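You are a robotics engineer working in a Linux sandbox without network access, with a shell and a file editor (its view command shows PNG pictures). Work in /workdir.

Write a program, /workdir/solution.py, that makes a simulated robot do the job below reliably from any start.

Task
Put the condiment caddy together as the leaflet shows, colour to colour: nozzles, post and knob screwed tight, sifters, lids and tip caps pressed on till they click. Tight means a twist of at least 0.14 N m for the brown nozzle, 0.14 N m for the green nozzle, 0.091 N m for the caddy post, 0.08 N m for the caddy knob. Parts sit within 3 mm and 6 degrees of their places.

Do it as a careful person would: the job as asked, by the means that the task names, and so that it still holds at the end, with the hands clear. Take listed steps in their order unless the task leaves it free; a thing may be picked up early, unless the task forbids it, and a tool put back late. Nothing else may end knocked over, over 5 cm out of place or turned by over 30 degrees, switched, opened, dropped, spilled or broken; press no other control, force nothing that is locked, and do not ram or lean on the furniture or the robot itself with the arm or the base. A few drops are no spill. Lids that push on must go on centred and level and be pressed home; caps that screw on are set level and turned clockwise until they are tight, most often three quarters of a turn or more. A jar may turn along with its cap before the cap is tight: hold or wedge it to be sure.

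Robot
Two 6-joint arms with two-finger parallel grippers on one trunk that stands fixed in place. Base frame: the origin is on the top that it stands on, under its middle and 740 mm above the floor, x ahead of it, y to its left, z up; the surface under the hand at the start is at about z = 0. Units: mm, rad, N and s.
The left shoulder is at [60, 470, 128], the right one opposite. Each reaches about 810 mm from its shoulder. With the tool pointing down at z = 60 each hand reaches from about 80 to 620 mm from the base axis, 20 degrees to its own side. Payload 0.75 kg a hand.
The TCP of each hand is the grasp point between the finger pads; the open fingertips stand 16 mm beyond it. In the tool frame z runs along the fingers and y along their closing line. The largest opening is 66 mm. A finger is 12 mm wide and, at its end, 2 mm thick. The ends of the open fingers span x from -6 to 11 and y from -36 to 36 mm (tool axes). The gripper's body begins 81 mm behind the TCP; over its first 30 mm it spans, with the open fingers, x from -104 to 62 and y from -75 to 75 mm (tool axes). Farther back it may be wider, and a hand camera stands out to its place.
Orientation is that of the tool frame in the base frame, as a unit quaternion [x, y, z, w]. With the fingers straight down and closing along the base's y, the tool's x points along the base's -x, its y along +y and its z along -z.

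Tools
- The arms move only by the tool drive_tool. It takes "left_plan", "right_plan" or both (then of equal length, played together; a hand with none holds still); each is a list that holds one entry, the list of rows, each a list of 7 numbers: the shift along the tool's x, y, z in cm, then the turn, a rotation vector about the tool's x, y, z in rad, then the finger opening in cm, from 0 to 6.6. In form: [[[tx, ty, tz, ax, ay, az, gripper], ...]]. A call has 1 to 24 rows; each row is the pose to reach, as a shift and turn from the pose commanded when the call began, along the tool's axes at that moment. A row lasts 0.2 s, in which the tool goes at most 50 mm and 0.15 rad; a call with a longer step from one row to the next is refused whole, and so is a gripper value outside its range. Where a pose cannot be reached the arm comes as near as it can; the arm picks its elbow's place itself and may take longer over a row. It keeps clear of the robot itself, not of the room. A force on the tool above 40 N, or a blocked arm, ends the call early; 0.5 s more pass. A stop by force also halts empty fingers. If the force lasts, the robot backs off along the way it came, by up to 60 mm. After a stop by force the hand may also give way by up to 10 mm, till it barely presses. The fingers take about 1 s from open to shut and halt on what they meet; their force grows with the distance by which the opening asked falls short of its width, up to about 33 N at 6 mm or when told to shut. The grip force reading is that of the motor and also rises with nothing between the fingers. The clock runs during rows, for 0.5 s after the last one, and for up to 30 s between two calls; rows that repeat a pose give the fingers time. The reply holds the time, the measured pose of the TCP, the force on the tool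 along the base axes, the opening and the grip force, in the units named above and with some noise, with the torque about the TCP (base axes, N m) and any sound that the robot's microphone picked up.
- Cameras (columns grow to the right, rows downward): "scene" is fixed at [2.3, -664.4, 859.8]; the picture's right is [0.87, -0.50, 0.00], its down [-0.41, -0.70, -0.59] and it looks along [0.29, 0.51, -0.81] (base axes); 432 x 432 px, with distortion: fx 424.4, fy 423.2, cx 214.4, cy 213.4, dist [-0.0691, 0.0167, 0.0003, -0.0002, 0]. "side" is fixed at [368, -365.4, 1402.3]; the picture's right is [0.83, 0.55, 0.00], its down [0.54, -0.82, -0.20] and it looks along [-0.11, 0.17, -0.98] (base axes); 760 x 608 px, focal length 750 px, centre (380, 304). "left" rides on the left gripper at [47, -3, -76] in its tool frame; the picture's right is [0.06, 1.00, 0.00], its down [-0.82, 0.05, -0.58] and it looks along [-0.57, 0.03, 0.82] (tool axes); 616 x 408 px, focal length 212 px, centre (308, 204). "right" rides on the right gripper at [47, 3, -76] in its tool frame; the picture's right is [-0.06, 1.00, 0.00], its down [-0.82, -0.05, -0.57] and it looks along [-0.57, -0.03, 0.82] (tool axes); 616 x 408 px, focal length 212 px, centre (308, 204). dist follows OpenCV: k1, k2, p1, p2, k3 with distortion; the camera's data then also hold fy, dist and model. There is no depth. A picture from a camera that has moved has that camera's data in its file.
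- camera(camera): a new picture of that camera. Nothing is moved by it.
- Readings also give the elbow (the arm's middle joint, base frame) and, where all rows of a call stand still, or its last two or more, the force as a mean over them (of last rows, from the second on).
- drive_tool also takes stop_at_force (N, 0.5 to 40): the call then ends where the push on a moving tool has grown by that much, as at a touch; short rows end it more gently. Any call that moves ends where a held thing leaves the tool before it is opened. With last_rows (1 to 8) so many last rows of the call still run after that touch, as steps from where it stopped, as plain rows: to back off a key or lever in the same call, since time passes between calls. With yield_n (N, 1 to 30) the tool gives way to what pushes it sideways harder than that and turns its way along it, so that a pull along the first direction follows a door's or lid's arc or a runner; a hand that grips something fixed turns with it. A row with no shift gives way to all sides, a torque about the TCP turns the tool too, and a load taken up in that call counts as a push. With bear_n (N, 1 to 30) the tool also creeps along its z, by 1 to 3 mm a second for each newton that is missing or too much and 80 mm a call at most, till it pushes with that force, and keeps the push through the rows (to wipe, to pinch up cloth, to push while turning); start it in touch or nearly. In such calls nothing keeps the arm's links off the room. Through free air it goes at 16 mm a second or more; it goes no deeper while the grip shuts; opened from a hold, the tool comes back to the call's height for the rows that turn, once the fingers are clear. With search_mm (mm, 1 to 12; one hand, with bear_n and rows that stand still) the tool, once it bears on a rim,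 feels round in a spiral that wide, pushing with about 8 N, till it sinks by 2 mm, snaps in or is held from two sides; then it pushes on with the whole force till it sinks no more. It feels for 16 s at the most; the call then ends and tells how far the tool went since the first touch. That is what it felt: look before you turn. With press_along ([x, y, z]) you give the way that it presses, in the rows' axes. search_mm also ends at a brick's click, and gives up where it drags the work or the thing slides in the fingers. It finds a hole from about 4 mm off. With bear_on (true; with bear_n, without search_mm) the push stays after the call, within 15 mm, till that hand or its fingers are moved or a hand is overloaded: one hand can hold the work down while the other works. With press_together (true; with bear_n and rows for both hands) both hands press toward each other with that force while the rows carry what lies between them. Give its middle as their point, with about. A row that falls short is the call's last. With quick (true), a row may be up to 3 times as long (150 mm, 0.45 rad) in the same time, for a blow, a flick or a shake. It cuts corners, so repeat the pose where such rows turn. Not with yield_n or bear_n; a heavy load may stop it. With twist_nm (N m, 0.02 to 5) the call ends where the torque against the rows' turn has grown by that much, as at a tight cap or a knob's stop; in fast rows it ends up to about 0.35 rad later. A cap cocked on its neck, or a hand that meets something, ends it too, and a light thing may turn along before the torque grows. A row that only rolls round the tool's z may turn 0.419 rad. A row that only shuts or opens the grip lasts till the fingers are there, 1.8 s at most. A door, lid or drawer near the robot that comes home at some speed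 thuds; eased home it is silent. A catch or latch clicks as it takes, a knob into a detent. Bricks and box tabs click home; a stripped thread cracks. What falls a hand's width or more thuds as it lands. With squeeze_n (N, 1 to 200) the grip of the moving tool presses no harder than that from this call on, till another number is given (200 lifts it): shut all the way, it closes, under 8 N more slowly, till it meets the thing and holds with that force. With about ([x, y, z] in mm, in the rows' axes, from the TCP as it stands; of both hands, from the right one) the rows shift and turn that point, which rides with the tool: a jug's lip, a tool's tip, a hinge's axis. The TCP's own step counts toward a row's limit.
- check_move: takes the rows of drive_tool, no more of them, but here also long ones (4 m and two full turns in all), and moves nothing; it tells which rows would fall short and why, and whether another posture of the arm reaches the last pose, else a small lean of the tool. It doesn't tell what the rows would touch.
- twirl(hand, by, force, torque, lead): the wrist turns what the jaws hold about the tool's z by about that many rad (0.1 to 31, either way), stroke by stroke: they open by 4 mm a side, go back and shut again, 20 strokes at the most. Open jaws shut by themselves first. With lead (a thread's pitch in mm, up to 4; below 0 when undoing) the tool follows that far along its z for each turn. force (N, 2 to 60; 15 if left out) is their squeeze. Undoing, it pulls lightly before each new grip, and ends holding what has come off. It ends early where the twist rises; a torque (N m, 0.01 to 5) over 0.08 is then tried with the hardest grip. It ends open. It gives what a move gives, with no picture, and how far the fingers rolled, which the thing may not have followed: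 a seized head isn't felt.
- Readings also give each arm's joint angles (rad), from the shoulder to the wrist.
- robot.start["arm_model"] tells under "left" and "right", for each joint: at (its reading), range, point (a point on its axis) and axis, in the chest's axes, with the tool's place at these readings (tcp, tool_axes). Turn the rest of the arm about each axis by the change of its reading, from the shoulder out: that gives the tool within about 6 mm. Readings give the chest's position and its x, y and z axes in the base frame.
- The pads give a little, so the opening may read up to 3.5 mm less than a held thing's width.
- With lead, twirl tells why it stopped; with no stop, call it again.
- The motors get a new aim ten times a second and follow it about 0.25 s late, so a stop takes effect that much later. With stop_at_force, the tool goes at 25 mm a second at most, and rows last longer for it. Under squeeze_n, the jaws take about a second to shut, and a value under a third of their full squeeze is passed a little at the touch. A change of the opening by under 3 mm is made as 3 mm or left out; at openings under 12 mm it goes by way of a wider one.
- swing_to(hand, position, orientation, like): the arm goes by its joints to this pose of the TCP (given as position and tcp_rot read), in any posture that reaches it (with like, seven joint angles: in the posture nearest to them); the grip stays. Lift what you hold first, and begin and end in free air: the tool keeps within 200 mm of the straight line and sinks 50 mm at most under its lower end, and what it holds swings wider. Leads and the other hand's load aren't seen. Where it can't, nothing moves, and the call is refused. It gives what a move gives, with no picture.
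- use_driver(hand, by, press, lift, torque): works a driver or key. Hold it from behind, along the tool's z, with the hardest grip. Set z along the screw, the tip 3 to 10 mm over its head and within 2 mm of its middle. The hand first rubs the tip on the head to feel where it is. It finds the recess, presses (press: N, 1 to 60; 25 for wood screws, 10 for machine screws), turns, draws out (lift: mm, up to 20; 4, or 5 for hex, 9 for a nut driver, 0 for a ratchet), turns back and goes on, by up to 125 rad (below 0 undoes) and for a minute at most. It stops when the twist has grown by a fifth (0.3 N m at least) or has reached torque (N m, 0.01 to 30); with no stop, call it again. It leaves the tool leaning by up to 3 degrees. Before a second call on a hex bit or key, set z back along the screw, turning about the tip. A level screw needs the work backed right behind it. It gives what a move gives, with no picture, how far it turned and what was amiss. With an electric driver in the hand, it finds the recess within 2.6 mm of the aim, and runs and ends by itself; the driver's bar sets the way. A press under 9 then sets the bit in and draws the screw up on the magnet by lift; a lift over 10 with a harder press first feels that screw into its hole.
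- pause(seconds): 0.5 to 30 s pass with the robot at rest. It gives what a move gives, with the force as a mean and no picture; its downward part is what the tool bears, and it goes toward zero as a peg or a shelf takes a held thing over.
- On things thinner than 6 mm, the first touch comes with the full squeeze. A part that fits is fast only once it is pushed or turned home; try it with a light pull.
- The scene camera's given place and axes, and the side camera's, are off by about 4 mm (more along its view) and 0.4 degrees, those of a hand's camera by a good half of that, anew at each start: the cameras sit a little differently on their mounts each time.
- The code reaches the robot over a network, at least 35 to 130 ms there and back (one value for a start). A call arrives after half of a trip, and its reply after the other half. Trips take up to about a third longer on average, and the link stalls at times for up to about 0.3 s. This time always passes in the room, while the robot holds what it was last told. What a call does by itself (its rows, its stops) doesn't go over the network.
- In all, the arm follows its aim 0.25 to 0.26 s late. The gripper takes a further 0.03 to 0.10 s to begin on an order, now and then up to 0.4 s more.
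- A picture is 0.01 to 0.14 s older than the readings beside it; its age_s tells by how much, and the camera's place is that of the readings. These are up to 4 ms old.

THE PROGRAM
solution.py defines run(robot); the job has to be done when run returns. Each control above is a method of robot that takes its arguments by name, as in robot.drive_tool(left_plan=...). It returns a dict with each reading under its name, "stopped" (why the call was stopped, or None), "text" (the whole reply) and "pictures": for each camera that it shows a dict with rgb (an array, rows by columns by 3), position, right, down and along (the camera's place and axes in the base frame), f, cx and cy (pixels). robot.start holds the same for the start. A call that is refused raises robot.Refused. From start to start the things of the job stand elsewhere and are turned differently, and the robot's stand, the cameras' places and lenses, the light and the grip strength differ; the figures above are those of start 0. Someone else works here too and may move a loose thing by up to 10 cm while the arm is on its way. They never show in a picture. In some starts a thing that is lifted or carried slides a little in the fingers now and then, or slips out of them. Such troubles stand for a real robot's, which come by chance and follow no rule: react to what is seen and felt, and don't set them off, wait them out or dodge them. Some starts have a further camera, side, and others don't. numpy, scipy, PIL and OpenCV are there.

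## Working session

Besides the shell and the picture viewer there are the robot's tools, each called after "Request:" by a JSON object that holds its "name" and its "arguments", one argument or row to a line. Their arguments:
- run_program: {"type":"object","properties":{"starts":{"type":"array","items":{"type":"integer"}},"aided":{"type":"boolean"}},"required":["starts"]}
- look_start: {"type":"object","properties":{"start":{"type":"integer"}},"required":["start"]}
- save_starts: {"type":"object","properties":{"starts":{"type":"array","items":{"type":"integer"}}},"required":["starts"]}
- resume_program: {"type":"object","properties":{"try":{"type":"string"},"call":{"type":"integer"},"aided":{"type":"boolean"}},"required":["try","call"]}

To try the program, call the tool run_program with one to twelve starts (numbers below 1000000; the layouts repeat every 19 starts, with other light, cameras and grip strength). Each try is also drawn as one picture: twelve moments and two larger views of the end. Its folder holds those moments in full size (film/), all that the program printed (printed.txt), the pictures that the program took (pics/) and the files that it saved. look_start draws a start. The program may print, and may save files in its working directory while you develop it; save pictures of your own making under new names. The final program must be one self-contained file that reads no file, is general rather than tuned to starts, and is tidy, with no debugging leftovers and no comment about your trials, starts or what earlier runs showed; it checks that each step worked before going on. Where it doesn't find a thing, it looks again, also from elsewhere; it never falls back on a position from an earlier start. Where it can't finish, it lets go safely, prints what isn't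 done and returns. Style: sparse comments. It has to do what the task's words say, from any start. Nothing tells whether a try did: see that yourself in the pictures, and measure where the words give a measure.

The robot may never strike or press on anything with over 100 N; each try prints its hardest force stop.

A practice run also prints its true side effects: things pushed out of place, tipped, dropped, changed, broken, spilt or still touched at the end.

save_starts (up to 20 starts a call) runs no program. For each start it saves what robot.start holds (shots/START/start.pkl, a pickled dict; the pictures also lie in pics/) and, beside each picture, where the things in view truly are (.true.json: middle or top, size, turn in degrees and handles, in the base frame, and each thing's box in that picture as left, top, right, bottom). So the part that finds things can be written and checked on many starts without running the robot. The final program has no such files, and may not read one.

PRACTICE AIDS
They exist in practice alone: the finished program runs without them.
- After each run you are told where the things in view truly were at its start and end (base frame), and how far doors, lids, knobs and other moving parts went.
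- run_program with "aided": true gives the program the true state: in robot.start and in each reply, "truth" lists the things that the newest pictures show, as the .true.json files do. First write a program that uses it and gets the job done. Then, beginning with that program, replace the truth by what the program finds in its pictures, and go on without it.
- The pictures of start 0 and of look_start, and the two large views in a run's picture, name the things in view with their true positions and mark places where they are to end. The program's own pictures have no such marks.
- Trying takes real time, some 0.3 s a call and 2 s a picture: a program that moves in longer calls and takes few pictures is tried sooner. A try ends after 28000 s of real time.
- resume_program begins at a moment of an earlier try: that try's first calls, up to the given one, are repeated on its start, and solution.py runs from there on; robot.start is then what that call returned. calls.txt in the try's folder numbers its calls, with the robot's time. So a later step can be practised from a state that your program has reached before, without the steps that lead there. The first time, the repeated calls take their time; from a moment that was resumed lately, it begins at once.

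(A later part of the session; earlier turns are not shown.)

```bash
cd /workdir; cat src/g_job.py
```

```text
# ---------------------------------------------------------------- the job

# Where a part is tried when it does not drop onto its base at once; it is looked at anew for each round.
PECKS = [np.zeros((1, 3)), np.vstack([np.zeros(3), heading(np.array([0, 3, 1, 4, 2, 5]) * TURN / 6)]),
         2 * heading((np.arange(9) * 4 + 0.5) * TURN / 9)]
ROLL_ENDS = (-2.7, 2.75)
SKIRT = 14.4


class Job(Bench):
    def bring_near(self):
        """Draws the empty caddy by its stud, no farther than needed, till a hand reaches each seat."""
        caddy, world = self.caddy, self.world
        hovers = np.array([part.hover() for part in self.parts])

        def spare(p, turn):
            X = p[..., None, :] + hovers @ (rot(UP * turn) @ caddy.R).T
            return np.maximum(*(arm.spare(X) for arm in self.arms)).min(-1)

        if spare(caddy.p, 0) > 0 or len(world.borne(caddy)) > 1:
            return
        shifts = ground(-140, 41, -100, 101, 0, 4.0).reshape(-1, 3)
        room = Room(world, [caddy])
        gaps = np.min([room.gaps(caddy.p + t * shifts + 5 * UP) for t in (0, 0.25, 0.5, 0.75, 1)], 0) - caddy.radius
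        shifts = shifts[gaps > min(8, gaps.max() - 1)]
        options = []
        for turn in np.linspace(-0.42, 0.42, 7):
            costs = norm(shifts) + 25 * abs(turn) + 20 * np.maximum(6 - spare(caddy.p + shifts, turn), 0)
            options.append((costs.min(), turn, caddy.p + shifts[costs.argmin()]))
        _, turn, target = min(options, key=lambda o: o[0])
        arm = max(self.arms, key=lambda a: a.spare(caddy.p))
        R = tool(-turn / 2)
        stud = (DECK + 2.5) * UP - R @ FINGERTIP
        arm.opening = 22
        self.check_caddy(arm, self.view(arm, caddy.p + stud + 90 * UP, -turn / 2))
        travel(world, arm, caddy.p + stud + 25 * UP, R, 2)
        self.look(arm)
        arm.move([(caddy.p + stud, R)], 8, 0.9)
        arm.grip(0)
        p, R = arm.pose()
        local = (caddy.p - p) @ R, R.T @ caddy.R
        R = rot(UP * turn) @ R
        try:
            arm.move([(target - R @ local[0], R)], 5)
        finally:
            p, R = arm.pose()
            self.release(arm)
            x = (R @ local[1])[:, 0]
            world.put(caddy, (p + R @ local[0]) * [1, 1, 0], rot(UP * np.arctan2(x[1], x[0])), spread(4, 0.05, 3e-4, 0.12))
            arm.move([(p + 25 * UP, R)], 12)
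        self.check_caddy(arm, self.view(arm, p + 130 * UP, 0))

    def check_caddy(self, arm, seen):
        """Finds the caddy anew if a look from close above it has not shown it; tells whether it had moved."""
        caddy = self.caddy
        if max(seen[thing] or 0 for thing in self.world.borne(caddy) if thing.radius > 20) > 0.55:
            return False
        before = caddy.p
        for yaw in (0, 1.2, -1.2):
            seen = self.view(arm, before + 30 * heading(yaw) + 290 * UP, yaw)
            if (seen[caddy] or 0) > 0.45 or find_caddy(self.world, self.picture, caddy):
                return True
        raise Trouble('the caddy was not found again')

    def fetch(self, part):
        """Gets a part upright into a hand that reaches its seat, by way of the table where need be."""
        for _ in range(10):
            if part not in self.world.things:
                self.search(part)
            grip = self.good_grip(part)
            direct = grip and part.stands()
            leans = [0, 0.2, -0.2, 0.4, -0.4] if part.stands() else [0, 0.3, -0.3]
            grip = grip or self.plan_grip(part, self.arms, leans) or self.plan_grip(part, self.arms, leans, -4)
            if not grip:
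                self.world.lose(part)
                raise Trouble(f'no hand can get at the {part.name}')
            if self.grasp(grip):
                self.lift(grip.arm, part)
                if direct:
                    return grip.arm
                self.set_down(grip.arm)
        raise Trouble(f'the {part.name} could not be stood up within reach')

    def aim_at_seat(self, arm, part):
        """Takes the held part to above its base; gives the tool's pose for a shift and a height from the seat."""
        spec, room = part.spec, Room(self.world, [part.base])

        def pose(yaw, aside, h):
            R = rot(UP * yaw) @ level(part)
            return part.seat() + aside + h * UP - R @ part.p, R

        options = []
        for yaw in YAWS:
            p, R = pose(yaw, 0, 0)
            q = arm.solve(p, R)
            if arm.reaches(q, 0.03):
                gap = room.clearance(hand_balls(spec.width + 10), line(p, p + 60 * UP, R)).min()
                options.append((min(gap, 9) - (3 * abs(q[5] - ROLL_ENDS[0]) if part.kind in THREADS else abs(yaw)), yaw))
        if not options:
            raise Trouble(f'the seat of the {part.name} is out of reach')
        pose = partial(pose, max(options)[1])
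        p, R = pose(0, max(spec.entry + 30, 95 - part.home[2]))
        above = arm.nearest(p, R)
        travel(self.world, arm, p if above is None else above, R)
        return pose

    def insert(self, arm, part):
        """Sets the held part onto its base, as far as it goes without force."""
        spec, base, world = part.spec, part.base, self.world
        pose = self.aim_at_seat(arm, part)
        if self.check_caddy(arm, self.inspect(arm, base)):
            pose = self.aim_at_seat(arm, part)
            self.inspect(arm, base)
        heights = np.r_[np.arange(spec.entry, max(spec.entry - 6, spec.rest + 2), -2.5), spec.rest - np.arange(-2, 9, 2)]

        def drops_in(aside):
            arm.move([pose(aside, spec.entry + 4)], 8, 0.9)
            arm.sounds.clear()
            if -6 < self.lower(arm, partial(pose, aside), heights) - spec.rest < min(7, (spec.entry - spec.rest) / 2):
                return True
            arm.move([pose(aside, spec.entry + 4)], 8)
            return False

        for asides in PECKS:
            arm.move([pose(0, spec.entry + 10), pose(0, spec.entry + 7)], 14, 2)
            self.inspect(arm, base)
            if any(map(drops_in, asides * (1.3 if 'post' in (base.kind, part.kind) else 1.8))):
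                break
            world.stir(base.root(), base.root().leeway(1))
        else:
            raise Trouble(f'the {part.name} did not go onto its base')
        if not holds(arm, part):
            raise Trouble(f'the {part.name} has slipped out')
        arm.push(6)
        aside = (part.pose()[0] - part.seat()) @ base.R * [1, 1, 0]
        if part.kind in BOTTLES:
            world.mount(part, base, part.offset + aside, spread(1, 0.15, 0.002))
        else:
            world.mount(part, base, part.offset + spec.rest * UP, spread(0.2, 0.4, 0.003))
        self.jostle(part)
        arm.held, part.turned = None, 0.0

    def jostle(self, part):
        """Allows for work on a part having shifted its bottle in the ring, and the caddy."""
        self.world.stir(self.caddy, spread(0.3, 0.01, 1e-5, 0.01 if part.kind in THREADS else 0.003))
        if part.root().kind in BOTTLES:
            self.world.stir(part.root(), spread(1, 0.01, 1e-4))

    def bear_on(self, arm, part, height, opening):
        """Sets the fingertips down on a flat top of a part."""
        R = between(arm.pose()[1][:, 2], -UP) @ arm.pose()[1]

        def goal(h):
            return part.p + (height + h) * UP - R @ FINGERTIP, R

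        arm.grip(opening)
        arm.move([goal(part.height - height + 6), goal(5)], 10, 0.9)
        return self.lower(arm, goal, np.arange(2, -8, -2))

    def click(self, arm, part):
        """Presses a part home, first as it is held, then from above."""
        def pressed(forces):
            for force in forces:
                if not arm.clicked():
                    arm.push(force)
            return arm.clicked()

        if not pressed((11, 16, 21)):
            self.release(arm)
            self.withdraw(arm, part)
            self.bear_on(arm, part, part.height, 0 if part.kind == 'tip cap' else 18)
            if not pressed((15, 24, 30, 34)):
                raise Trouble(f'the {part.name} did not click')

    def regrip(self, arm, part):
        """Opens, winds the wrist back and closes again, level and on the thread's axis."""
        spec = part.spec
        self.release(arm)
        arm.roll(ROLL_ENDS[0] - arm.q[5])
        arm.drags.append(-arm.twist)
        R = between(arm.pose()[1][:, 2], -UP) @ arm.pose()[1]
        height = spec.rest * max(1 - part.turned / (THREADS[part.kind][0] * TURN), 0)
        self.world.mount(part, part.base, part.offset + height * UP, spread(0.2, 1, 0.003))
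        self.jostle(part)
        self.look(arm)
        arm.move([(part.seat() + (height + spec.grip + spec.depth) * UP, R)], within=0.8)
        arm.grip(0)
        if not holds(arm, part):
            raise Trouble(f'the fingers did not close on the {part.name}')

    def tighten(self, arm, least, step, count):
        """Turns on in small steps till the twist, less the wrist's own friction, stays over a value."""
        friction, twists = max(np.median(arm.drags), 0.04), []
        for _ in range(count):
            arm.roll(step, step / 2)
            twists.append(arm.twist - friction)
            if len(twists) > 2 and np.mean(twists[-3:]) > least or len(twists) > 1 and min(twists[-2:]) > 1.2 * least:
                return True
        return False

    def screw(self, arm, part):
        """Screws down the post or the knob."""
        turns, tight = THREADS[part.kind]
        while part.turned < (turns + 2) * TURN:
            if arm.q[5] > ROLL_ENDS[1] - 0.5:
                self.regrip(arm, part)
            arm.push(6)
            start, left = arm.q[5], turns * TURN - part.turned
            if left > 1.1:
                free = arm.roll(min(ROLL_ENDS[1] - start, left - 0.9), 0.35, twist_nm=0.12)
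            else:
                free = arm.roll(min(ROLL_ENDS[1] - start, 1.4), 0.06, twist_nm=0.08)
            part.turned += arm.q[5] - start
            if not free or arm.twist > 0.15:
                if arm.q[5] > ROLL_ENDS[1] - 0.5:
                    self.regrip(arm, part)
                arm.push(10)
                if self.tighten(arm, 1.35 * tight, 0.05, 11):
                    return
                part.turned += 0.55
        raise Trouble(f'the {part.name} did not come tight')

    def screw_nozzle(self, arm, part):
        """Runs a nozzle down, then tightens it while bearing on it so that the cruet's foot holds on the deck."""
        turns, tight = THREADS[part.kind]
        end = turns * TURN + 0.9
        while part.turned < end - 0.1:
            if arm.q[5] > ROLL_ENDS[1] - 0.5:
                self.regrip(arm, part)
            arm.push(15)
            start = arm.q[5]
            arm.roll(min(ROLL_ENDS[1] - start, 2.8, end - part.turned), 0.3)
            part.turned += max(arm.q[5] - start, 0.1)
        self.world.mount(part, part.base, part.offset, spread(0.2, 0.5, 0.003))
        for _ in range(2):
            self.release(arm)
            self.jostle(part)
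            self.withdraw(arm, part)
            arm.roll(ROLL_ENDS[0] + 0.5 - arm.q[5])
            self.look(arm, part)
            self.bear_on(arm, part, SKIRT, 24)
            arm.push(15)
            arm.grip(0)
            for _ in range(3):
                arm.push(25)
                arm.push(31)
                if self.tighten(arm, 1.3 * tight, 0.2, 7):
                    return
        raise Trouble(f'the {part.name} did not come tight')

    def install(self, part):
        if part.support:
            grip = self.plan_grip(part, self.fitters(part), [0], -4)
            if not grip:
                raise Trouble(f'no hand can get at the {part.name}')
            arm = grip.arm
            self.grasp(grip)
        else:
            self.bring_near()
            arm = self.fetch(part)
            self.insert(arm, part)
        if part.kind in THREADS:
            p, R = arm.pose()
            if R[2, 2] > -0.9995 or norm((p - part.seat())[:2]) > 2:
                self.regrip(arm, part)
            (self.screw_nozzle if part.kind == 'nozzle' else self.screw)(arm, part)
        elif part.kind not in BOTTLES:
            self.click(arm, part)
        if part.kind not in BOTTLES:
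            self.world.mount(part, part.base, part.offset, spread(0.2, 0.4, 0.003))
            self.jostle(part)
            part.done = True
        self.release(arm)
        seen = self.withdraw(arm, part)
        if not part.done and (seen[part] or 0) < 0.35:
            seen = self.view(arm, part.p + (part.height + 70) * UP, 0, part)
        if not part.done and ((seen[part] or 0) < 0.35 or norm((part.p - part.seat())[:2]) > 5):
            self.world.lose(part)
            raise Trouble(f'the {part.name} does not stand in its ring')
        part.done = True

    def put_away(self, arm):
        """Gets rid of the held part after a step that went wrong."""
        part = arm.held
        for _ in range(2):
            with suppress(Trouble):
                if arm.held and holds(arm, part):
                    p, R = arm.pose()
                    arm.move([(p + 25 * UP, R)], 10)
                    self.set_down(arm)
        if not arm.held:
            return
        p, R = arm.pose()
        if holds(arm, part):
            with suppress(Trouble):
                self.lower(arm, lambda h: (p + h * UP, R), np.arange(0, -p[2], -4))
        arm.held = None
        self.world.lose(part)
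        if norm((part.p - part.seat())[:2]) < 8:
            self.world.put(part, part.seat() + part.spec.rest * UP, part.base.R, spread(1.5, 1.5, 0.02))

    def recover(self):
        """Frees the hands after a step that went wrong."""
        for arm in self.busy.copy():
            arm.relax()
            if arm.held:
                self.put_away(arm)
            arm.grip(max(arm.opening, arm.width + 10))
            p, R = arm.pose()
            back = [at for at in (p - mm * R[:, 2] for mm in (60, 40, 20)) if arm.reaches(arm.solve(at, R), 0.03)]
            with suppress(Trouble):
                arm.move([(at, R) for at in back[:1] or [p]], 12)

    def attempt(self, step, tries, finished=lambda: False):
        for _ in range(tries):
            try:
                return step()
            except Trouble as trouble:
                print(f'Setback: {trouble}.')
                self.recover()
            if finished():
                return

    def assemble(self):
        self.survey()
        for part in self.parts:
            if part.base is self.caddy or part.base.done:
                self.attempt(partial(self.install, part), 5, lambda: part.done)

    def finish(self):
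        for arm in self.arms:
            self.attempt(partial(self.park, arm), 2)
        left = [part.name for part in self.parts if not part.done]
        print('Not done: ' + ', '.join(left) + '.' if left else 'The caddy is put together.')


def run(robot):
    job = Job(robot)
    try:
        job.assemble()
    except (Trouble, robot.Refused) as trouble:
        print(f'Stopped: {trouble}.')
        job.recover()
    job.finish()
```

```bash
cd /workdir; cat src/f_bench.py
```

```text
# ---------------------------------------------------------------- handling parts

SHAKERS = ('yellow', 'red', 'grey', 'blue')
CRUETS = ('green', 'brown')

# Where a part is gripped: the height on it, how far beyond the TCP that lies, and its width there.
# The height of its seat on its base; how far above the seat it meets the base, and then comes to rest.
Kind = namedtuple('Kind', 'colours base grip depth width seat entry rest')
KINDS = {
    'shaker': Kind(SHAKERS, 'caddy', 44, 2, 41, DECK, 16, 0),
    'sifter': Kind(SHAKERS, 'shaker', 8, 13, 34.5, 58, 10, 1),
    'lid': Kind(SHAKERS, 'sifter', 10, 10, 41.5, 3.3, 10.2, 1.3),
    'cruet': Kind(CRUETS, 'caddy', 68, 2, 41, DECK, 16, 0),
    'nozzle': Kind(CRUETS, 'cruet', 8, 10, 33, 98.5, 11.5, 6),
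    'tip cap': Kind(CRUETS, 'nozzle', 14, 6, 17.5, 15, 20, 1.5),
    'post': Kind(['steel'], 'caddy', 120, 0, 14, DECK, 13, 4),
    'knob': Kind(['wood'], 'post', 20, 4, 34.5, 155, 13, 6.5),
}
# Turns of the thread, and the twist that makes it tight.
THREADS = {'nozzle': (1.5, 0.14), 'post': (4, 0.091), 'knob': (6, 0.08)}
# The wall at the table's right end stands this far from the middle of the right tray.
WALL = 385
YAWS = np.arange(-12, 12) * TURN / 24
FINGERTIP = np.array([3.7, 0, 16.5])


class Part(Thing):
    def __init__(self, kind, colour, base):
        super().__init__(kind, colour)
        self.spec, self.base = KINDS[kind], base
        self.offset = self.spec.seat * UP
        if base.kind == 'caddy' and colour in RINGS:
            self.offset = self.offset + RING_CENTRES[RINGS.index(colour)]
        self.home = self.offset + getattr(base, 'home', 0)
        self.turned, self.done = 0.0, False

    def seat(self):
        return self.base.p + self.base.R @ self.offset

    def hover(self):
        """The place of the TCP, in the caddy's frame, from which the part goes onto its base."""
        spec = self.spec
        return self.home * [1, 1, 0] + (max(self.home[2] + spec.entry + 8, 75) + spec.grip + spec.depth) * UP


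class Grip:
    """A way to take a part; the yaw counts from the part's heading if it lies on its side."""

    def __init__(self, arm, part, yaw, lean=0.0, spare=14.0):
        self.arm, self.part, self.yaw, self.lean = arm, part, yaw, lean
        self.opening = part.spec.width + spare

    def pose(self, back=0.0):
        part, axis = self.part, self.part.R[:, 2]
        if part.lies():
            R = tool(self.yaw + np.arctan2(axis[1], axis[0]), self.lean)
            point = np.array([FINGERTIP[0], 0, max(part.spec.depth, 21 - part.radius)])
        else:
            R = tool(self.yaw, self.lean)
            point = np.array([0 if part.kind in THREADS else 2.5, 0, part.spec.depth])
        return part.p + part.spec.grip * axis - R @ (point + back * UP), R

    def clear(self):
        return clear_of(self.part, *self.pose())


def clear_of(part, p, R):
    """How far the tool must draw back from a pose for its fingertips to be past a part."""
    foot, axis = (part.p - p) @ R[:, 2], part.R[:, 2] @ R[:, 2]
    return FINGERTIP[2] + 1 - foot - min(0, part.height * axis) + part.radius * np.sqrt(max(1 - axis ** 2, 0))


def holds(arm, part):
    return abs(arm.width - part.spec.width) < 3.5


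def level(part):
    """The tool's axes that hold a part upright, or on its side if it is too far from that."""
    axis = DOWN @ part.R[:, 2]
    return between(axis, UP if axis[2] > 0.4 else unit(axis * [1, 1, 0])) @ DOWN


class Bench:
    """Finds the parts, takes them up and sets them down."""

    def __init__(self, robot):
        self.arms = [Arm(robot, 'left'), Arm(robot, 'right')]
        self.world = World(self.arms)
        self.caddy = Thing('caddy', 'wood')
        self.parts, self.busy, self.blocked = [], set(self.arms), []
        for kind, spec in KINDS.items():
            for colour in spec.colours:
                bases = [t for t in self.parts if t.kind == spec.base and t.colour in (colour, 'steel')]
                self.parts.append(Part(kind, colour, bases[0] if bases else self.caddy))

    def park(self, arm):
        if arm in self.busy:
            travel(self.world, arm, np.array([320, 440 * arm.sign, 250]), tool(0))
            self.busy.remove(arm)

    def use(self, arm):
        self.park(self.arms[arm is self.arms[0]])
        self.busy.add(arm)

    def look(self, arm, focus=None):
        """Takes a picture, and gives how well it shows each thing where it is thought to be."""
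        self.picture = arm.snap()
        return self.world.observe(self.picture, focus)

    def view(self, arm, p, yaw, focus=None):
        self.use(arm)
        R = tool(yaw)
        p = arm.nearest(np.array(p, float), R)
        if p is None:
            raise Trouble(f'the {arm.side} hand cannot look from there')
        travel(self.world, arm, p, R)
        return self.look(arm, focus)

    def fit_fingers(self, pic):
        fingers = Thing('fingers', None, np.zeros(3))
        fingers.hand = pic.arm
        self.world.track(pic, fingers)
        pic.mask()

    def scan(self, arm):
        """Looks over one side of the table, and gives the pictures."""
        world, tray = self.world, None
        for x, y, yaw in ((285, 165, 0), (330, 80, 0), (200, 100, 0), (300, 260, -0.5), (290, 20, 0.4)):
            self.use(arm)
            travel(world, arm, arm.nearest(np.array([x, arm.sign * y, 290]), tool(arm.sign * yaw)), tool(arm.sign * yaw))
            pics = [arm.snap()]
            self.fit_fingers(pics[0])
            if find_caddy(world, pics[0], self.caddy):
                break
        else:
            raise Trouble('the caddy was not found')
        for dx, dy, yaw in ((-75, 15, 0), (-20, 20, -0.9), (45, -45, 0), (20, 55, 0.9)):
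            middle = tray.p if tray else self.caddy.p + [0, arm.sign * 275, 0]
            self.view(arm, middle + [dx, arm.sign * dy, 255], arm.sign * yaw)
            pics.append(self.picture)
            pose = None if tray else find_tray(pics, arm.sign)
            if pose:
                tray = Thing('tray', 'white')
                world.put(tray, *pose, spread(10, 0.05, 3e-4, 0.05))
                for pic in pics:
                    world.observe(pic)
        if tray and arm.side == 'right':
            arm.wall = tray.p[1] - WALL
        return pics

    def survey(self):
        """Finds the caddy, the trays and the parts, and learns the arms' errors from them."""
        world = self.world
        scans = [self.scan(arm) for arm in self.arms]
        pics = scans[0] + scans[1]
        # Once more, now that the filter is linearised near the truth.
        for thing in world.things:
            world.forget(thing.slot, spread(20, 0.05, 3e-4, 0.03))
        for arm, scan in zip(self.arms, scans):
            world.forget(arm.slot, world.ARM)
            self.fit_fingers(scan[0])
        for pic in pics:
            world.observe(pic)
        grid = self.floor()
        # Clear finds come first, and of those the tall parts, since they hide others.
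        order = ('cruet', 'shaker', 'nozzle', 'knob', 'sifter', 'lid', 'tip cap', 'post')
        for least, part in product((0.58, 0.42), sorted(self.parts, key=lambda t: order.index(t.kind))):
            if part not in world.things:
                self.detect(part, pics, grid[grid[:, 2] == TRAY_FLOOR], False, least)
        for pic in pics:
            world.observe(pic)

    def floor(self):
        grid = ground(60, Room(self.world).back + 20, -700, 700, 0, 3.0).reshape(-1, 3)
        grid[:, 2] = floor_at(self.world, grid)
        return grid

    def detect(self, part, pics, grid, fallen, least):
        found = candidates(self.world, pics, part, grid, fallen)
        if not found or found[0][0] < least:
            return False
        _, p, R = found[0]
        self.world.put(part, p, R, spread(2.5, 0.3, 0.003, 0.15 if abs(R[2, 2]) < 0.7 else 1e-4))
        if part.kind == 'post' and part.stands() and p[2] > 1 and not any(t.kind == 'socket' for t in self.world.things):
            self.world.put(Thing('socket', 'white'), p, R, spread(2.5, 0.1, 0.001))
        return True

    def search(self, part):
        """Looks for a part, first round the place where it was last, then everywhere."""
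        places = [t.p for t in self.world.things if t.kind in ('tray', 'caddy')]
        places += [np.array([170.0, y, 0]) for y in (0, -250, 250)]
        if part.p is not None:
            places = [part.p] + sorted(places, key=lambda p: norm(p - part.p))
        for place in places:
            arm, pics = max(self.arms, key=lambda a: a.spare(place)), []
            for yaw in (0, 1.2, -1.2):
                with suppress(Trouble):
                    self.view(arm, place * [1, 1, 0] + 25 * heading(yaw) + 240 * UP, yaw)
                    pics.append(self.picture)
            grid = self.floor()
            if pics and self.detect(part, pics, grid[norm(grid - place * [1, 1, 0]) < 220], True, 0.45):
                for pic in pics:
                    self.world.observe(pic)
                return
        raise Trouble(f'the {part.name} was not found')

    def fitters(self, part):
        """The arms that reach a part's seat."""
        spare = [arm.spare(self.caddy.p + self.caddy.R @ part.hover()) for arm in self.arms]
        return [arm for arm, mm in zip(self.arms, spare) if mm >= min(0, max(spare))]

    def plan_grip(self, part, arms, leans, least=0.5):
        """The grip with the most room round the fingers, or None."""
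        on_base = norm((part.p - part.seat())[:2]) < 8
        room, axis = Room(self.world, [part, part.base] if on_base else [part]), part.R[:, 2]
        options = []
        for arm, lean, spare in product(arms, leans, (14, 8)):
            for yaw in (0, TURN / 2) if part.lies() else YAWS:
                grip = Grip(arm, part, yaw, lean, spare)
                p, R = grip.pose()
                top = grip.pose(grip.clear())[0]
                if part.lies() and R[:, 2] @ axis > 0.3:
                    continue
                if all(arm.reaches(arm.solve(at, R)) for at in (p, top, p + 20 * UP)):
                    gap = room.clearance(hand_balls(grip.opening), line(p, top, R)).min()
                    cost = 0.7 * abs(np.arctan2(-R[1, 0], -R[0, 0])) + 14 * abs(lean) - min(arm.spare(p), 60) / 20
                    if gap > least:
                        options.append((min(gap, 9) + 3 * min(gap - 1.5, 0) + spare / 2 - cost, grip))
        return max(options, key=lambda o: o[0])[1] if options else None

    def good_grip(self, part):
        """A grip from which a part goes onto its seat, or else is turned a quarter toward upright."""
        if part.stands():
            return self.plan_grip(part, self.fitters(part), [0])
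        return self.plan_grip(part, self.arms, [TURN / 8, -TURN / 8])

    def confirm(self, part, seen, before):
        """Tells whether the last look found a part about where a grip was planned."""
        if part.support:
            return True
        if (seen[part] or 0) < 0.42:
            self.world.lose(part)
            return False
        if part.kind == 'tip cap' and reversed_cap(self.world, self.picture, part):
            self.world.put(part, part.p + part.height * part.R[:, 2], part.R * [1, -1, -1], part.leeway(1.5))
        return norm(part.middle() - before[0]) < 5 and part.R[:, 2] @ before[1] > 0.97

    def grasp(self, grip):
        """Closes the fingers on a part, unless one of two looks on the way calls for another plan."""
        arm, part, world = grip.arm, grip.part, self.world
        arm.opening = grip.opening
        p, R = grip.pose()
        before = part.middle(), part.R[:, 2]
        world.stir(part.root(), part.leeway(0.3 if part.support else 2.5))
        above = p + (Grip(arm, part, grip.yaw).clear() + 40) * UP
        if not self.confirm(part, self.view(arm, above, np.arctan2(-R[1, 0], -R[0, 0]), part), before):
            return False
        travel(world, arm, *grip.pose(grip.clear() + 2), within=2)
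        world.stir(part.root(), part.leeway(0.3))
        if not self.confirm(part, self.look(arm, part), before):
            return False
        arm.move([grip.pose(grip.clear()), grip.pose()], 10, 1)
        arm.grip(0)
        if not holds(arm, part):
            world.lose(part)
            raise Trouble(f'the fingers did not close on the {part.name}')
        return True

    def lift(self, arm, part):
        p, R = arm.pose()
        # The pads centre the part and turn it square to their closing line.
        axis, point = part.R[:, 2] @ R, (part.p + part.spec.grip * part.R[:, 2] - p) @ R * [1, 0, 1]
        square = between(axis, unit(axis * [1, 0, 1])) @ R.T @ part.R
        self.world.put(part, point - part.spec.grip * square[:, 2], square, self.slack(part, square, 0.6, 0.5, 0.008), arm)
        arm.held = part
        arm.move([(p + (42 if part.kind == 'post' else 22) * UP, R)], 10)
        self.inspect(arm, fresh=True)

    @staticmethod
    def slack(part, R, x, z, tilt):
        """How a held part may lie otherwise in the fingers, turning about where they touch it."""
        A = carry(-part.spec.grip * R[:, 2])
        return A @ np.diag(np.square([x, 0.15, z, 0.003, tilt, 0.003])) @ A.T

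    def inspect(self, arm, focus=None, fresh=False):
        """Looks round with a part in the hand, and takes note if that has slid down in the fingers."""
        part, world = arm.held, self.world
        if not holds(arm, part):
            raise Trouble(f'the {part.name} has slipped out')
        seen = self.look(arm, focus)
        p, R = world.pose_in(self.picture, part)
        axes = np.kron(np.eye(2), R @ part.R.T)
        wide = self.slack(part, part.R, 3, 4, 0.1)
        stay, slide = (world.fit(self.picture, part, p, R, axes @ cov @ axes.T)
                       for cov in (self.slack(part, part.R, 0.4, 0.4, 0.006), wide))
        slid = stay and slide and slide[0] > max(stay[0] + 0.1, 0.5) and (fresh or slide[2][2] < 1)
        if slid:
            world.stir(part, wide)
        if slid or fresh:
            world.track(self.picture, part)
        return seen

    def lower(self, arm, goal, heights):
        """Lowers the tool step by step till it is held up; gives the height that it got to."""
        free = min(arm.force[2], 0) + 2
        for h in heights:
            aims = arm.leads(arm.route([goal(h)], 4))[0]
            if not arm.send(aims + aims[-1:]):
                raise Trouble(f'the {arm.side} arm was stopped: {arm.reply["stopped"]}')
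            lag = arm.pose()[0][2] - goal(h)[0][2]
            if lag > 0.8 and lag + (arm.force[2] - free) / 4 > 2.5:
                break
        return h + lag

    def release(self, arm):
        arm.relax()
        arm.grip(arm.width + 10)
        arm.held = None

    def withdraw(self, arm, part):
        """Draws the open fingers off a part, and looks at it."""
        p, R = arm.pose()
        past = p - (clear_of(part, p, R) + 2) * R[:, 2]
        above = arm.nearest(past + 30 * UP, R)
        arm.move([(past, R)] + ([] if above is None else [(above, R)]), 14)
        return self.look(arm, part)

    def spots(self, part):
        """Free, flat places that both hands reach, the best first."""
        grid = ground(120, 480, -225, 226, 0, 15.0).reshape(-1, 3)
        grid[:, 2] = floor_at(self.world, grid)
        room = Room(self.world)
        free = room.gaps(grid + 3 * UP) - part.radius
        reach = np.minimum(*(arm.spare(grid + (part.height + 25) * UP) for arm in self.arms))
        score = np.minimum(free, 35) + np.minimum(reach, 40) / 2 + np.minimum(room.gaps(grid + 70 * UP), 130) / 4
        score[(free < 12) | (reach < 4) | (grid[:, 2] > TRAY_FLOOR)] = 0
        out = []
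        while score.max() > 0 and len(out) < 6:
            out.append(grid[score.argmax()])
            score[norm(grid - out[-1]) < 35] = 0
        return out

    def set_down(self, arm):
        """Sets the held part down where either hand can take it anew."""
        part, room = arm.held, Room(self.world)

        def pose(spot, yaw, h):
            R = rot(UP * yaw) @ level(part)
            axis = R @ part.R[:, 2]
            foot = spot if axis[2] > 0.5 else spot + part.radius * UP - part.spec.grip * axis
            return foot + h * UP - R @ part.p, R

        options = []
        for (rank, spot), yaw in product(enumerate(self.spots(part)), YAWS):
            p, R = pose(spot, yaw, 0)
            back = p - (part.height - part.spec.grip + 25) * R[:, 2]
            if all(arm.reaches(arm.solve(at, R)) for at in (p, p + 25 * UP, back)):
                gap = room.clearance(hand_balls(part.spec.width + 10), line(p, back, R, 20)).min()
                axis = R @ part.R[:, 2]
                if axis[2] < 0.5:
                    gap = min(gap, room.clearance(thing_balls(part, part.p, part.R), [(p + 6 * UP, R)])[0])
                # A lying part is best taken from its top end, so that is turned toward the shoulder.
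                cost = abs(yaw) if axis[2] > 0.5 else 12 * axis @ unit((spot - arm.shoulder) * [1, 1, 0])
                if gap > 3 and all(norm(spot - other) > 30 for other in self.blocked):
                    options.append((min(gap, 12) - cost - rank, spot, yaw))
        if not options:
            raise Trouble(f'there is no room to set the {part.name} down')

        def handy(option):
            there, (p, R) = copy(part), pose(*option[1:], 0)
            there.p, there.R, there.hand = p + R @ part.p, R @ part.R, None
            return self.good_grip(there)

        options.sort(key=lambda o: -o[0])
        _, spot, yaw = next(filter(handy, options), options[0])
        goal = partial(pose, spot, yaw)
        travel(self.world, arm, *goal(25))
        self.inspect(arm)
        arm.move([goal(7)], 10, 1.5)
        if self.lower(arm, goal, np.arange(4, -11, -2)) > 9:
            self.blocked.append(spot)
            raise Trouble(f'the {part.name} met something above the table')
        p, R = part.pose()
        self.release(arm)
        axis = R[:, 2]
        R = between(axis, UP if axis[2] > 0.5 else unit(axis * [1, 1, 0])) @ R
        p[2] = floor_at(self.world, p) + (0 if axis[2] > 0.5 else part.radius)
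        self.world.put(part, p, R, spread(2, 0.2, 0.002, 1e-4 if axis[2] > 0.5 else 0.05))
        self.withdraw(arm, part)
```

```bash
cd /workdir; cat src/a_base.py
```

```text
"""Puts the condiment caddy together as its leaflet shows.

Units are mm, rad and N. The hand cameras track every thing by its outline; one Kalman
filter holds the things' poses together with the errors of the arms' readings.
"""
from collections import namedtuple
from contextlib import suppress
from copy import copy
from functools import partial
from itertools import product

import cv2
import numpy as np
from scipy.spatial.transform import Rotation

EYE = np.eye(3)
UP = EYE[2]
DOWN = np.diag([-1.0, 1.0, -1.0])
TURN = 2 * np.pi


class Trouble(Exception):
    """A step did not work out and may be tried again."""


def rot(w):
    return cv2.Rodrigues(np.asarray(w, float))[0]


def rotvec(R):
    return Rotation.from_matrix(R).as_rotvec()


def norm(v):
    return np.linalg.norm(v, axis=-1)


def unit(v):
    return v / (norm(v)[..., None] + 1e-12)


def heading(a):
    return np.stack([np.cos(a), np.sin(a), 0 * a], -1)


def between(a, b):
    """The smallest rotation that takes direction a to direction b."""
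    axis = np.cross(a, b)
    return rot(unit(axis) * np.arctan2(norm(axis), a @ b))


def spread(xy, z, tilt, yaw=1e-4):
    """The covariance of a pose."""
    return np.diag(np.square([xy, xy, z, tilt, tilt, yaw]))


def tool(yaw, lean=0.0):
    """Fingers down, turned by yaw and leaning about their closing line."""
    return rot(UP * yaw) @ rot([0, -lean, 0]) @ DOWN


# ---------------------------------------------------------------- the things

RINGS = ('red', 'brown', 'green', 'yellow', 'blue', 'grey')
RING_CENTRES = 60 * heading(np.arange(6) * TURN / 6)
BOTTLES = ('shaker', 'cruet')
DECK = 16.0
TRAY_HALF, TRAY_CORNER, TRAY_RIM, TRAY_FLOOR = np.array([118.0, 150.3]), 25.0, 11.1, 4.0

# Outlines as (radius, height), from the foot outward, up and inward.
PROFILES = {name: np.array(points, float) for name, points in {
    'shaker': [(0, 0), (20.7, 0), (20.7, 57.7), (13.5, 57.7), (13.5, 67.6), (11, 68), (11, 20)],
    'cruet': [(0, 0), (20.7, 0), (20.7, 86), (12.5, 99), (11.6, 109.8), (9.2, 110), (9.2, 60)],
    'sifter': [(0, 0), (20.7, 0), (20.7, 1.5), (17.7, 1.5), (17.7, 13.6), (0, 13.6)],
    'lid': [(0, 0), (21, 0), (21, 16.6), (18.2, 20), (0, 20)],
    'nozzle': [(0, 0), (16.9, 0), (16.8, 14.4), (6.3, 14.4), (3, 34.8), (1.3, 35), (1.3, 20)],
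    'tip cap': [(0, 20), (6.8, 20), (6.8, 0), (8.9, 0), (9.2, 20.7), (7.9, 24.9), (0, 25)],
    'post': [(0, 0), (7.5, 0), (7.5, 155), (3, 155), (3, 166.3), (0, 167)],
    'knob': [(0, 0), (11.1, 0), (17.8, 13.8), (17.8, 25.6), (11.1, 32.7), (0, 32.7)],
    'socket': [(12, 0), (12, 35), (9.5, 35), (9.5, 0)],
    'caddy': [(0, 0), (91.8, 0), (91.8, 15.6), (0, 15.6)],
    'stud': [(2.8, 15.6), (2.8, 28), (0, 28)],
    'ring': [(26, 15.6), (26, 32), (22.9, 32), (22.9, 15.6)],
}.items()}

# Up to their shoulders these show what is round them, and their own outline only faintly.
FAINT = ('cruet', 'post')

# Ranges of hue (degrees), saturation and value against the trays' white.
COLOURS = {
    'red': ((-14, 13), (0.3, 2), (0.2, 2)),
    'brown': ((14, 31), (0.22, 2), (0.12, 0.76)),
    'wood': ((29, 41), (0.28, 2), (0.35, 2)),
    'yellow': ((42, 62), (0.4, 2), (0.35, 2)),
    'green': ((75, 160), (0.2, 2), (0.12, 2)),
    'blue': ((200, 245), (0.2, 2), (0.15, 2)),
    'grey': ((-99, 399), (-1, 0.17), (0.25, 0.82)),
    'steel': ((-99, 399), (-1, 0.3), (0.2, 2)),
    'white': ((-99, 399), (-1, 0.15), (0.62, 2)),
}

# One finger's outline in the tool frame, its y counted from the pad's face.
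FINGER = np.array([(16, 21.2, -24), (8.76, 0.06, 16.76), (-1.23, -0.17, 16.23), (-16.7, 4.25, -24)])


def likeness(rgb, colour):
    """How well white-balanced pixels match a colour, from 0 to 1."""
    hsv = cv2.cvtColor(np.ascontiguousarray(rgb, np.float32), cv2.COLOR_RGB2HSV)
    hsv[..., 0] = (hsv[..., 0] + 60) % 360 - 60
    if colour == 'grey':
        hsv[..., 2] -= 4 * np.clip(rgb[..., 2] - rgb[..., 0] - 0.01, 0, 0.05) * (hsv[..., 2] > 0.6)
    out = 1.0
    for i, ((lo, hi), soft) in enumerate(zip(COLOURS[colour], (4, 0.1, 0.14))):
        out = out * np.clip(0.5 + np.minimum(hsv[..., i] - lo, hi - hsv[..., i]) / soft, 0, 1)
    return out


def turned_edges(profile, eye, step):
    """Points on the edges of a solid of revolution that face an eye.

    Gives places, tangents, outward directions and whether the outline runs there.
    """
    r, z = profile.T
    sides = np.diff(profile, axis=0)
    normals = unit(sides[:, ::-1] * [1, -1])
    out = []
    for j in np.flatnonzero(r[1:-1] > 0) + 1:
        count = int(np.clip(TURN * r[j] / step, 8, 70))
        e = heading(np.arange(count) * TURN / count)
        X = r[j] * e + z[j] * UP
        n1, n2 = (n[0] * e + n[1] * UP for n in normals[j - 1:j + 1])
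        f1, f2 = (((eye - X) * n).sum(1) > 0 for n in (n1, n2))
        out.append([a[f1 | f2] for a in (X, np.cross(UP, e), unit(n1 + n2), f1 ^ f2)])
    for j in np.flatnonzero(sides[:, 1] > 0):
        cos = (r[j] + sides[j, 0] / sides[j, 1] * (eye[2] - z[j])) / (norm(eye[:2]) + 1e-9)
        count = min(int(sides[j, 1] / step), 24)
        if abs(cos) < 1 and count:
            t = (np.arange(count)[:, None] + 0.5) / count
            for sign in (-1, 1):
                e = heading(np.arctan2(eye[1], eye[0]) + sign * np.arccos(cos))
                along = sides[j, 0] * e + sides[j, 1] * UP
                out.append([r[j] * e + z[j] * UP + t * along, unit(along) + 0 * t, e + 0 * t, t[:, 0] > 0])
    return [np.concatenate(a) for a in zip(*out)]


def line_edges(corners, outward, step):
    """The same for straight edges."""
    out = []
    for (a, b), n in zip(corners, outward):
        count = max(int(norm(b - a) / step), 2)
        t = (np.arange(count)[:, None] + 0.5) / count
        out.append([a + t * (b - a), unit(b - a) + 0 * t, n + 0 * t, t[:, 0] > 0])
    return [np.concatenate(a) for a in zip(*out)]


def cuts(profile, X, eye):
    """Which of the lines from points X to the eye cut a solid of revolution."""
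    d = eye - X
    (r0, z0), (r1, z1) = profile[:-1].T[:, :, None], profile[1:].T[:, :, None]
    z1 = np.where(z1 == z0, z0 + 0.02, z1)
    slope = (r1 - r0) / (z1 - z0)
    u, v = r0 + slope * (X[:, 2] - z0), slope * d[:, 2]
    a = (d[:, :2] ** 2).sum(1) - v * v
    b = (X[:, :2] * d[:, :2]).sum(1) - u * v
    square = b * b - a * ((X[:, :2] ** 2).sum(1) - u * u)
    root = np.sqrt(np.maximum(square, 0))
    t = np.array([-b - root, -b + root]) / np.where(a == 0, 1e-9, a)
    h = X[:, 2] + t * d[:, 2]
    return ((square > 0) & (t > 0) & (t < 1) & ((h - z0) * (h - z1) <= 0)).any((0, 1))


class Thing:
    """A rigid thing; its pose is in the base frame, or in the tool frame while it is held."""

    def __init__(self, kind, colour, p=None, R=EYE):
        self.kind, self.colour, self.R = kind, colour, R
        self.p = None if p is None else np.array(p, float)
        self.name = f'{colour} {kind}' if colour in RINGS else kind
        self.hand = self.slot = self.support = None
        self.pieces = [(PROFILES[kind], np.zeros(3), colour)] if kind in PROFILES else []
        self.radius, self.height = PROFILES[kind].max(0) if self.pieces else (norm(TRAY_HALF), TRAY_RIM)
        if kind in FAINT:
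            shape = PROFILES[kind]
            self.pieces = [(shape[:3], np.zeros(3), 'faint'), (np.vstack([(0, shape[2, 1] - 2), shape[2:]]), np.zeros(3), colour)]
        if kind == 'caddy':
            self.pieces.append((PROFILES['stud'], np.zeros(3), 'steel'))
            self.pieces += [(PROFILES['ring'], c, name) for c, name in zip(RING_CENTRES, RINGS)]
            self.height = 32.0
        self.extent = np.hypot(self.radius, self.height / 2)

    def pose(self):
        if self.hand is None:
            return self.p, self.R
        p, R = self.hand.pose()
        return p + R @ self.p, R @ self.R

    def middle(self):
        p, R = self.pose()
        return p + R[:, 2] * self.height / 2

    def stands(self):
        return self.R[2, 2] > 0.9

    def lies(self):
        return abs(self.R[2, 2]) < 0.7

    def root(self):
        """The thing that this one is fastened to, or itself."""
        return self.support.root() if self.support and self.kind not in BOTTLES else self

    def leeway(self, xy):
        """How a thing may have moved on what it rests on."""
        return spread(xy, 0.1, 0.001, xy / 20 if self.lies() else xy / 90 if self.kind == 'caddy' else 1e-4)

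    def edges(self, eye, grain):
        """Edge points in the thing's own frame, an angle apart as an eye sees them, each with its colour."""
        def step(middle):
            return grain * max(norm(eye - middle), 60)

        if self.kind == 'tray':
            ends = [(s * TRAY_HALF[i] * EYE[i] + TRAY_RIM * UP, (TRAY_HALF[1 - i] - TRAY_CORNER) * EYE[1 - i], s * EYE[i])
                    for i in (0, 1) for s in (-1, 1)]
            groups = [(line_edges([(m - h, m + h) for m, h, _ in ends], [e[2] for e in ends], 2 * step(0)), 0, 'white')]
        elif self.kind == 'fingers':
            fingers = self.hand.finger_outlines()
            groups = [(line_edges([f[i:i + 2] for f in fingers for i in range(3)],
                                  [n for s in (-1, 1) for n in (EYE[0], UP, -s * EYE[1])], step(0)), 0, None)]
        else:
            groups = [(turned_edges(shape, eye - at, step(at + shape[:, 1].mean() * UP)), at, colour)
                      for shape, at, colour in self.pieces]
        rows = [(X + at, T, N, outline, np.full(len(X), colour, object)) for (X, T, N, outline), at, colour in groups]
        return [np.concatenate(a) for a in zip(*rows)]

    def hides(self, X, eye, colours=None, pose=None):
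        """Which points lie behind this thing, or behind a piece of it that has their colour."""
        p, R = pose or self.pose()
        line = unit(X - eye)
        offset = p + R[:, 2] * self.height / 2 - eye
        near = norm(offset - (line @ offset)[:, None] * line) < self.extent
        out = np.zeros(len(X), bool)
        for shape, at, colour in self.pieces:
            mine = near if colours is None else near & (colours == colour)
            if mine.any():
                out[mine] |= cuts(shape, (X[mine] - p) @ R - at, (eye - p) @ R - at)
        return out


# ---------------------------------------------------------------- the arms' geometry

AXES = EYE[[2, 1, 1, 0, 1, 0]]
LINKS = np.array([(0, 0, 0), (59.55, 0, 300), (300, 0, 0), (0, 0, 0), (0, 0, 0), (199.7, 0, 0)])
FLANGE = np.array([(0, 0, 1.0), (0, 1, 0), (-1, 0, 0)])
RANGES = np.array([(-3.05, -1.815, 0.035, -3.05, -1.83, -3.05), (3.05, 1.22, 3.107, 3.05, 2.199, 3.05)])


def forward(q):
    """The tool's pose and the joints' axes and places, from the shoulder."""
    p, R, axes, places = np.zeros(3), EYE, [], []
    for axis, link, angle in zip(AXES, LINKS, q - np.eye(6)[2] * np.pi / 2):
        axes.append(R @ axis)
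        places.append(p)
        R = R @ rot(axis * angle)
        p = p + R @ link
    return p, R @ FLANGE, np.array(axes), np.array(places)


def inverse(p, R):
    """Joint angles for a pose, with the elbow up; the arm is stretched if it is too far."""
    wrist = p - LINKS[5, 0] * R[:, 2]
    upper, lower, kink = norm(LINKS[1]), LINKS[2, 0], np.arctan2(LINKS[1, 0], LINKS[1, 2])
    bend = np.arccos(np.clip((wrist @ wrist - upper ** 2 - lower ** 2) / (2 * upper * lower), -1, 1))
    q1 = np.arctan2(wrist[1], wrist[0])
    q2 = np.arctan2(norm(wrist[:2]), wrist[2]) - np.arctan2(lower * np.sin(bend), upper + lower * np.cos(bend)) - kink
    q3 = bend + kink
    W = (rot(UP * q1) @ rot([0, q2 + q3 - np.pi / 2, 0])).T @ R @ FLANGE.T
    return np.array([q1, q2, q3, np.arctan2(W[1, 0], -W[2, 0]), np.arccos(np.clip(W[0, 0], -1, 1)),
                     np.arctan2(W[0, 1], W[0, 2])])


def refine(q, p, R):
    """Joint angles near q that agree with a pose, whose place is read more finely than they are."""
    at, turned, axes, places = forward(q)
    J = np.c_[np.cross(axes, at - places) / 100, axes].T
    return q + np.linalg.solve(J.T @ J + np.eye(6), J.T @ np.r_[(p - at) / 100, rotvec(R @ turned.T)])


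def lags(q):
    """By how much each joint's aim must lead it against gravity, and against friction."""
    p, _, _, places = forward(q)
    far = (norm(places[4, :2]) + norm(p[:2])) / 600 - 1
    return np.array([(0, -11 - 16 * far, -8, 0, 0, 0), (4.5, 8.7 + 5.5 * far, 7.5, 0.3, 0.7, 4)]) / 1000
```

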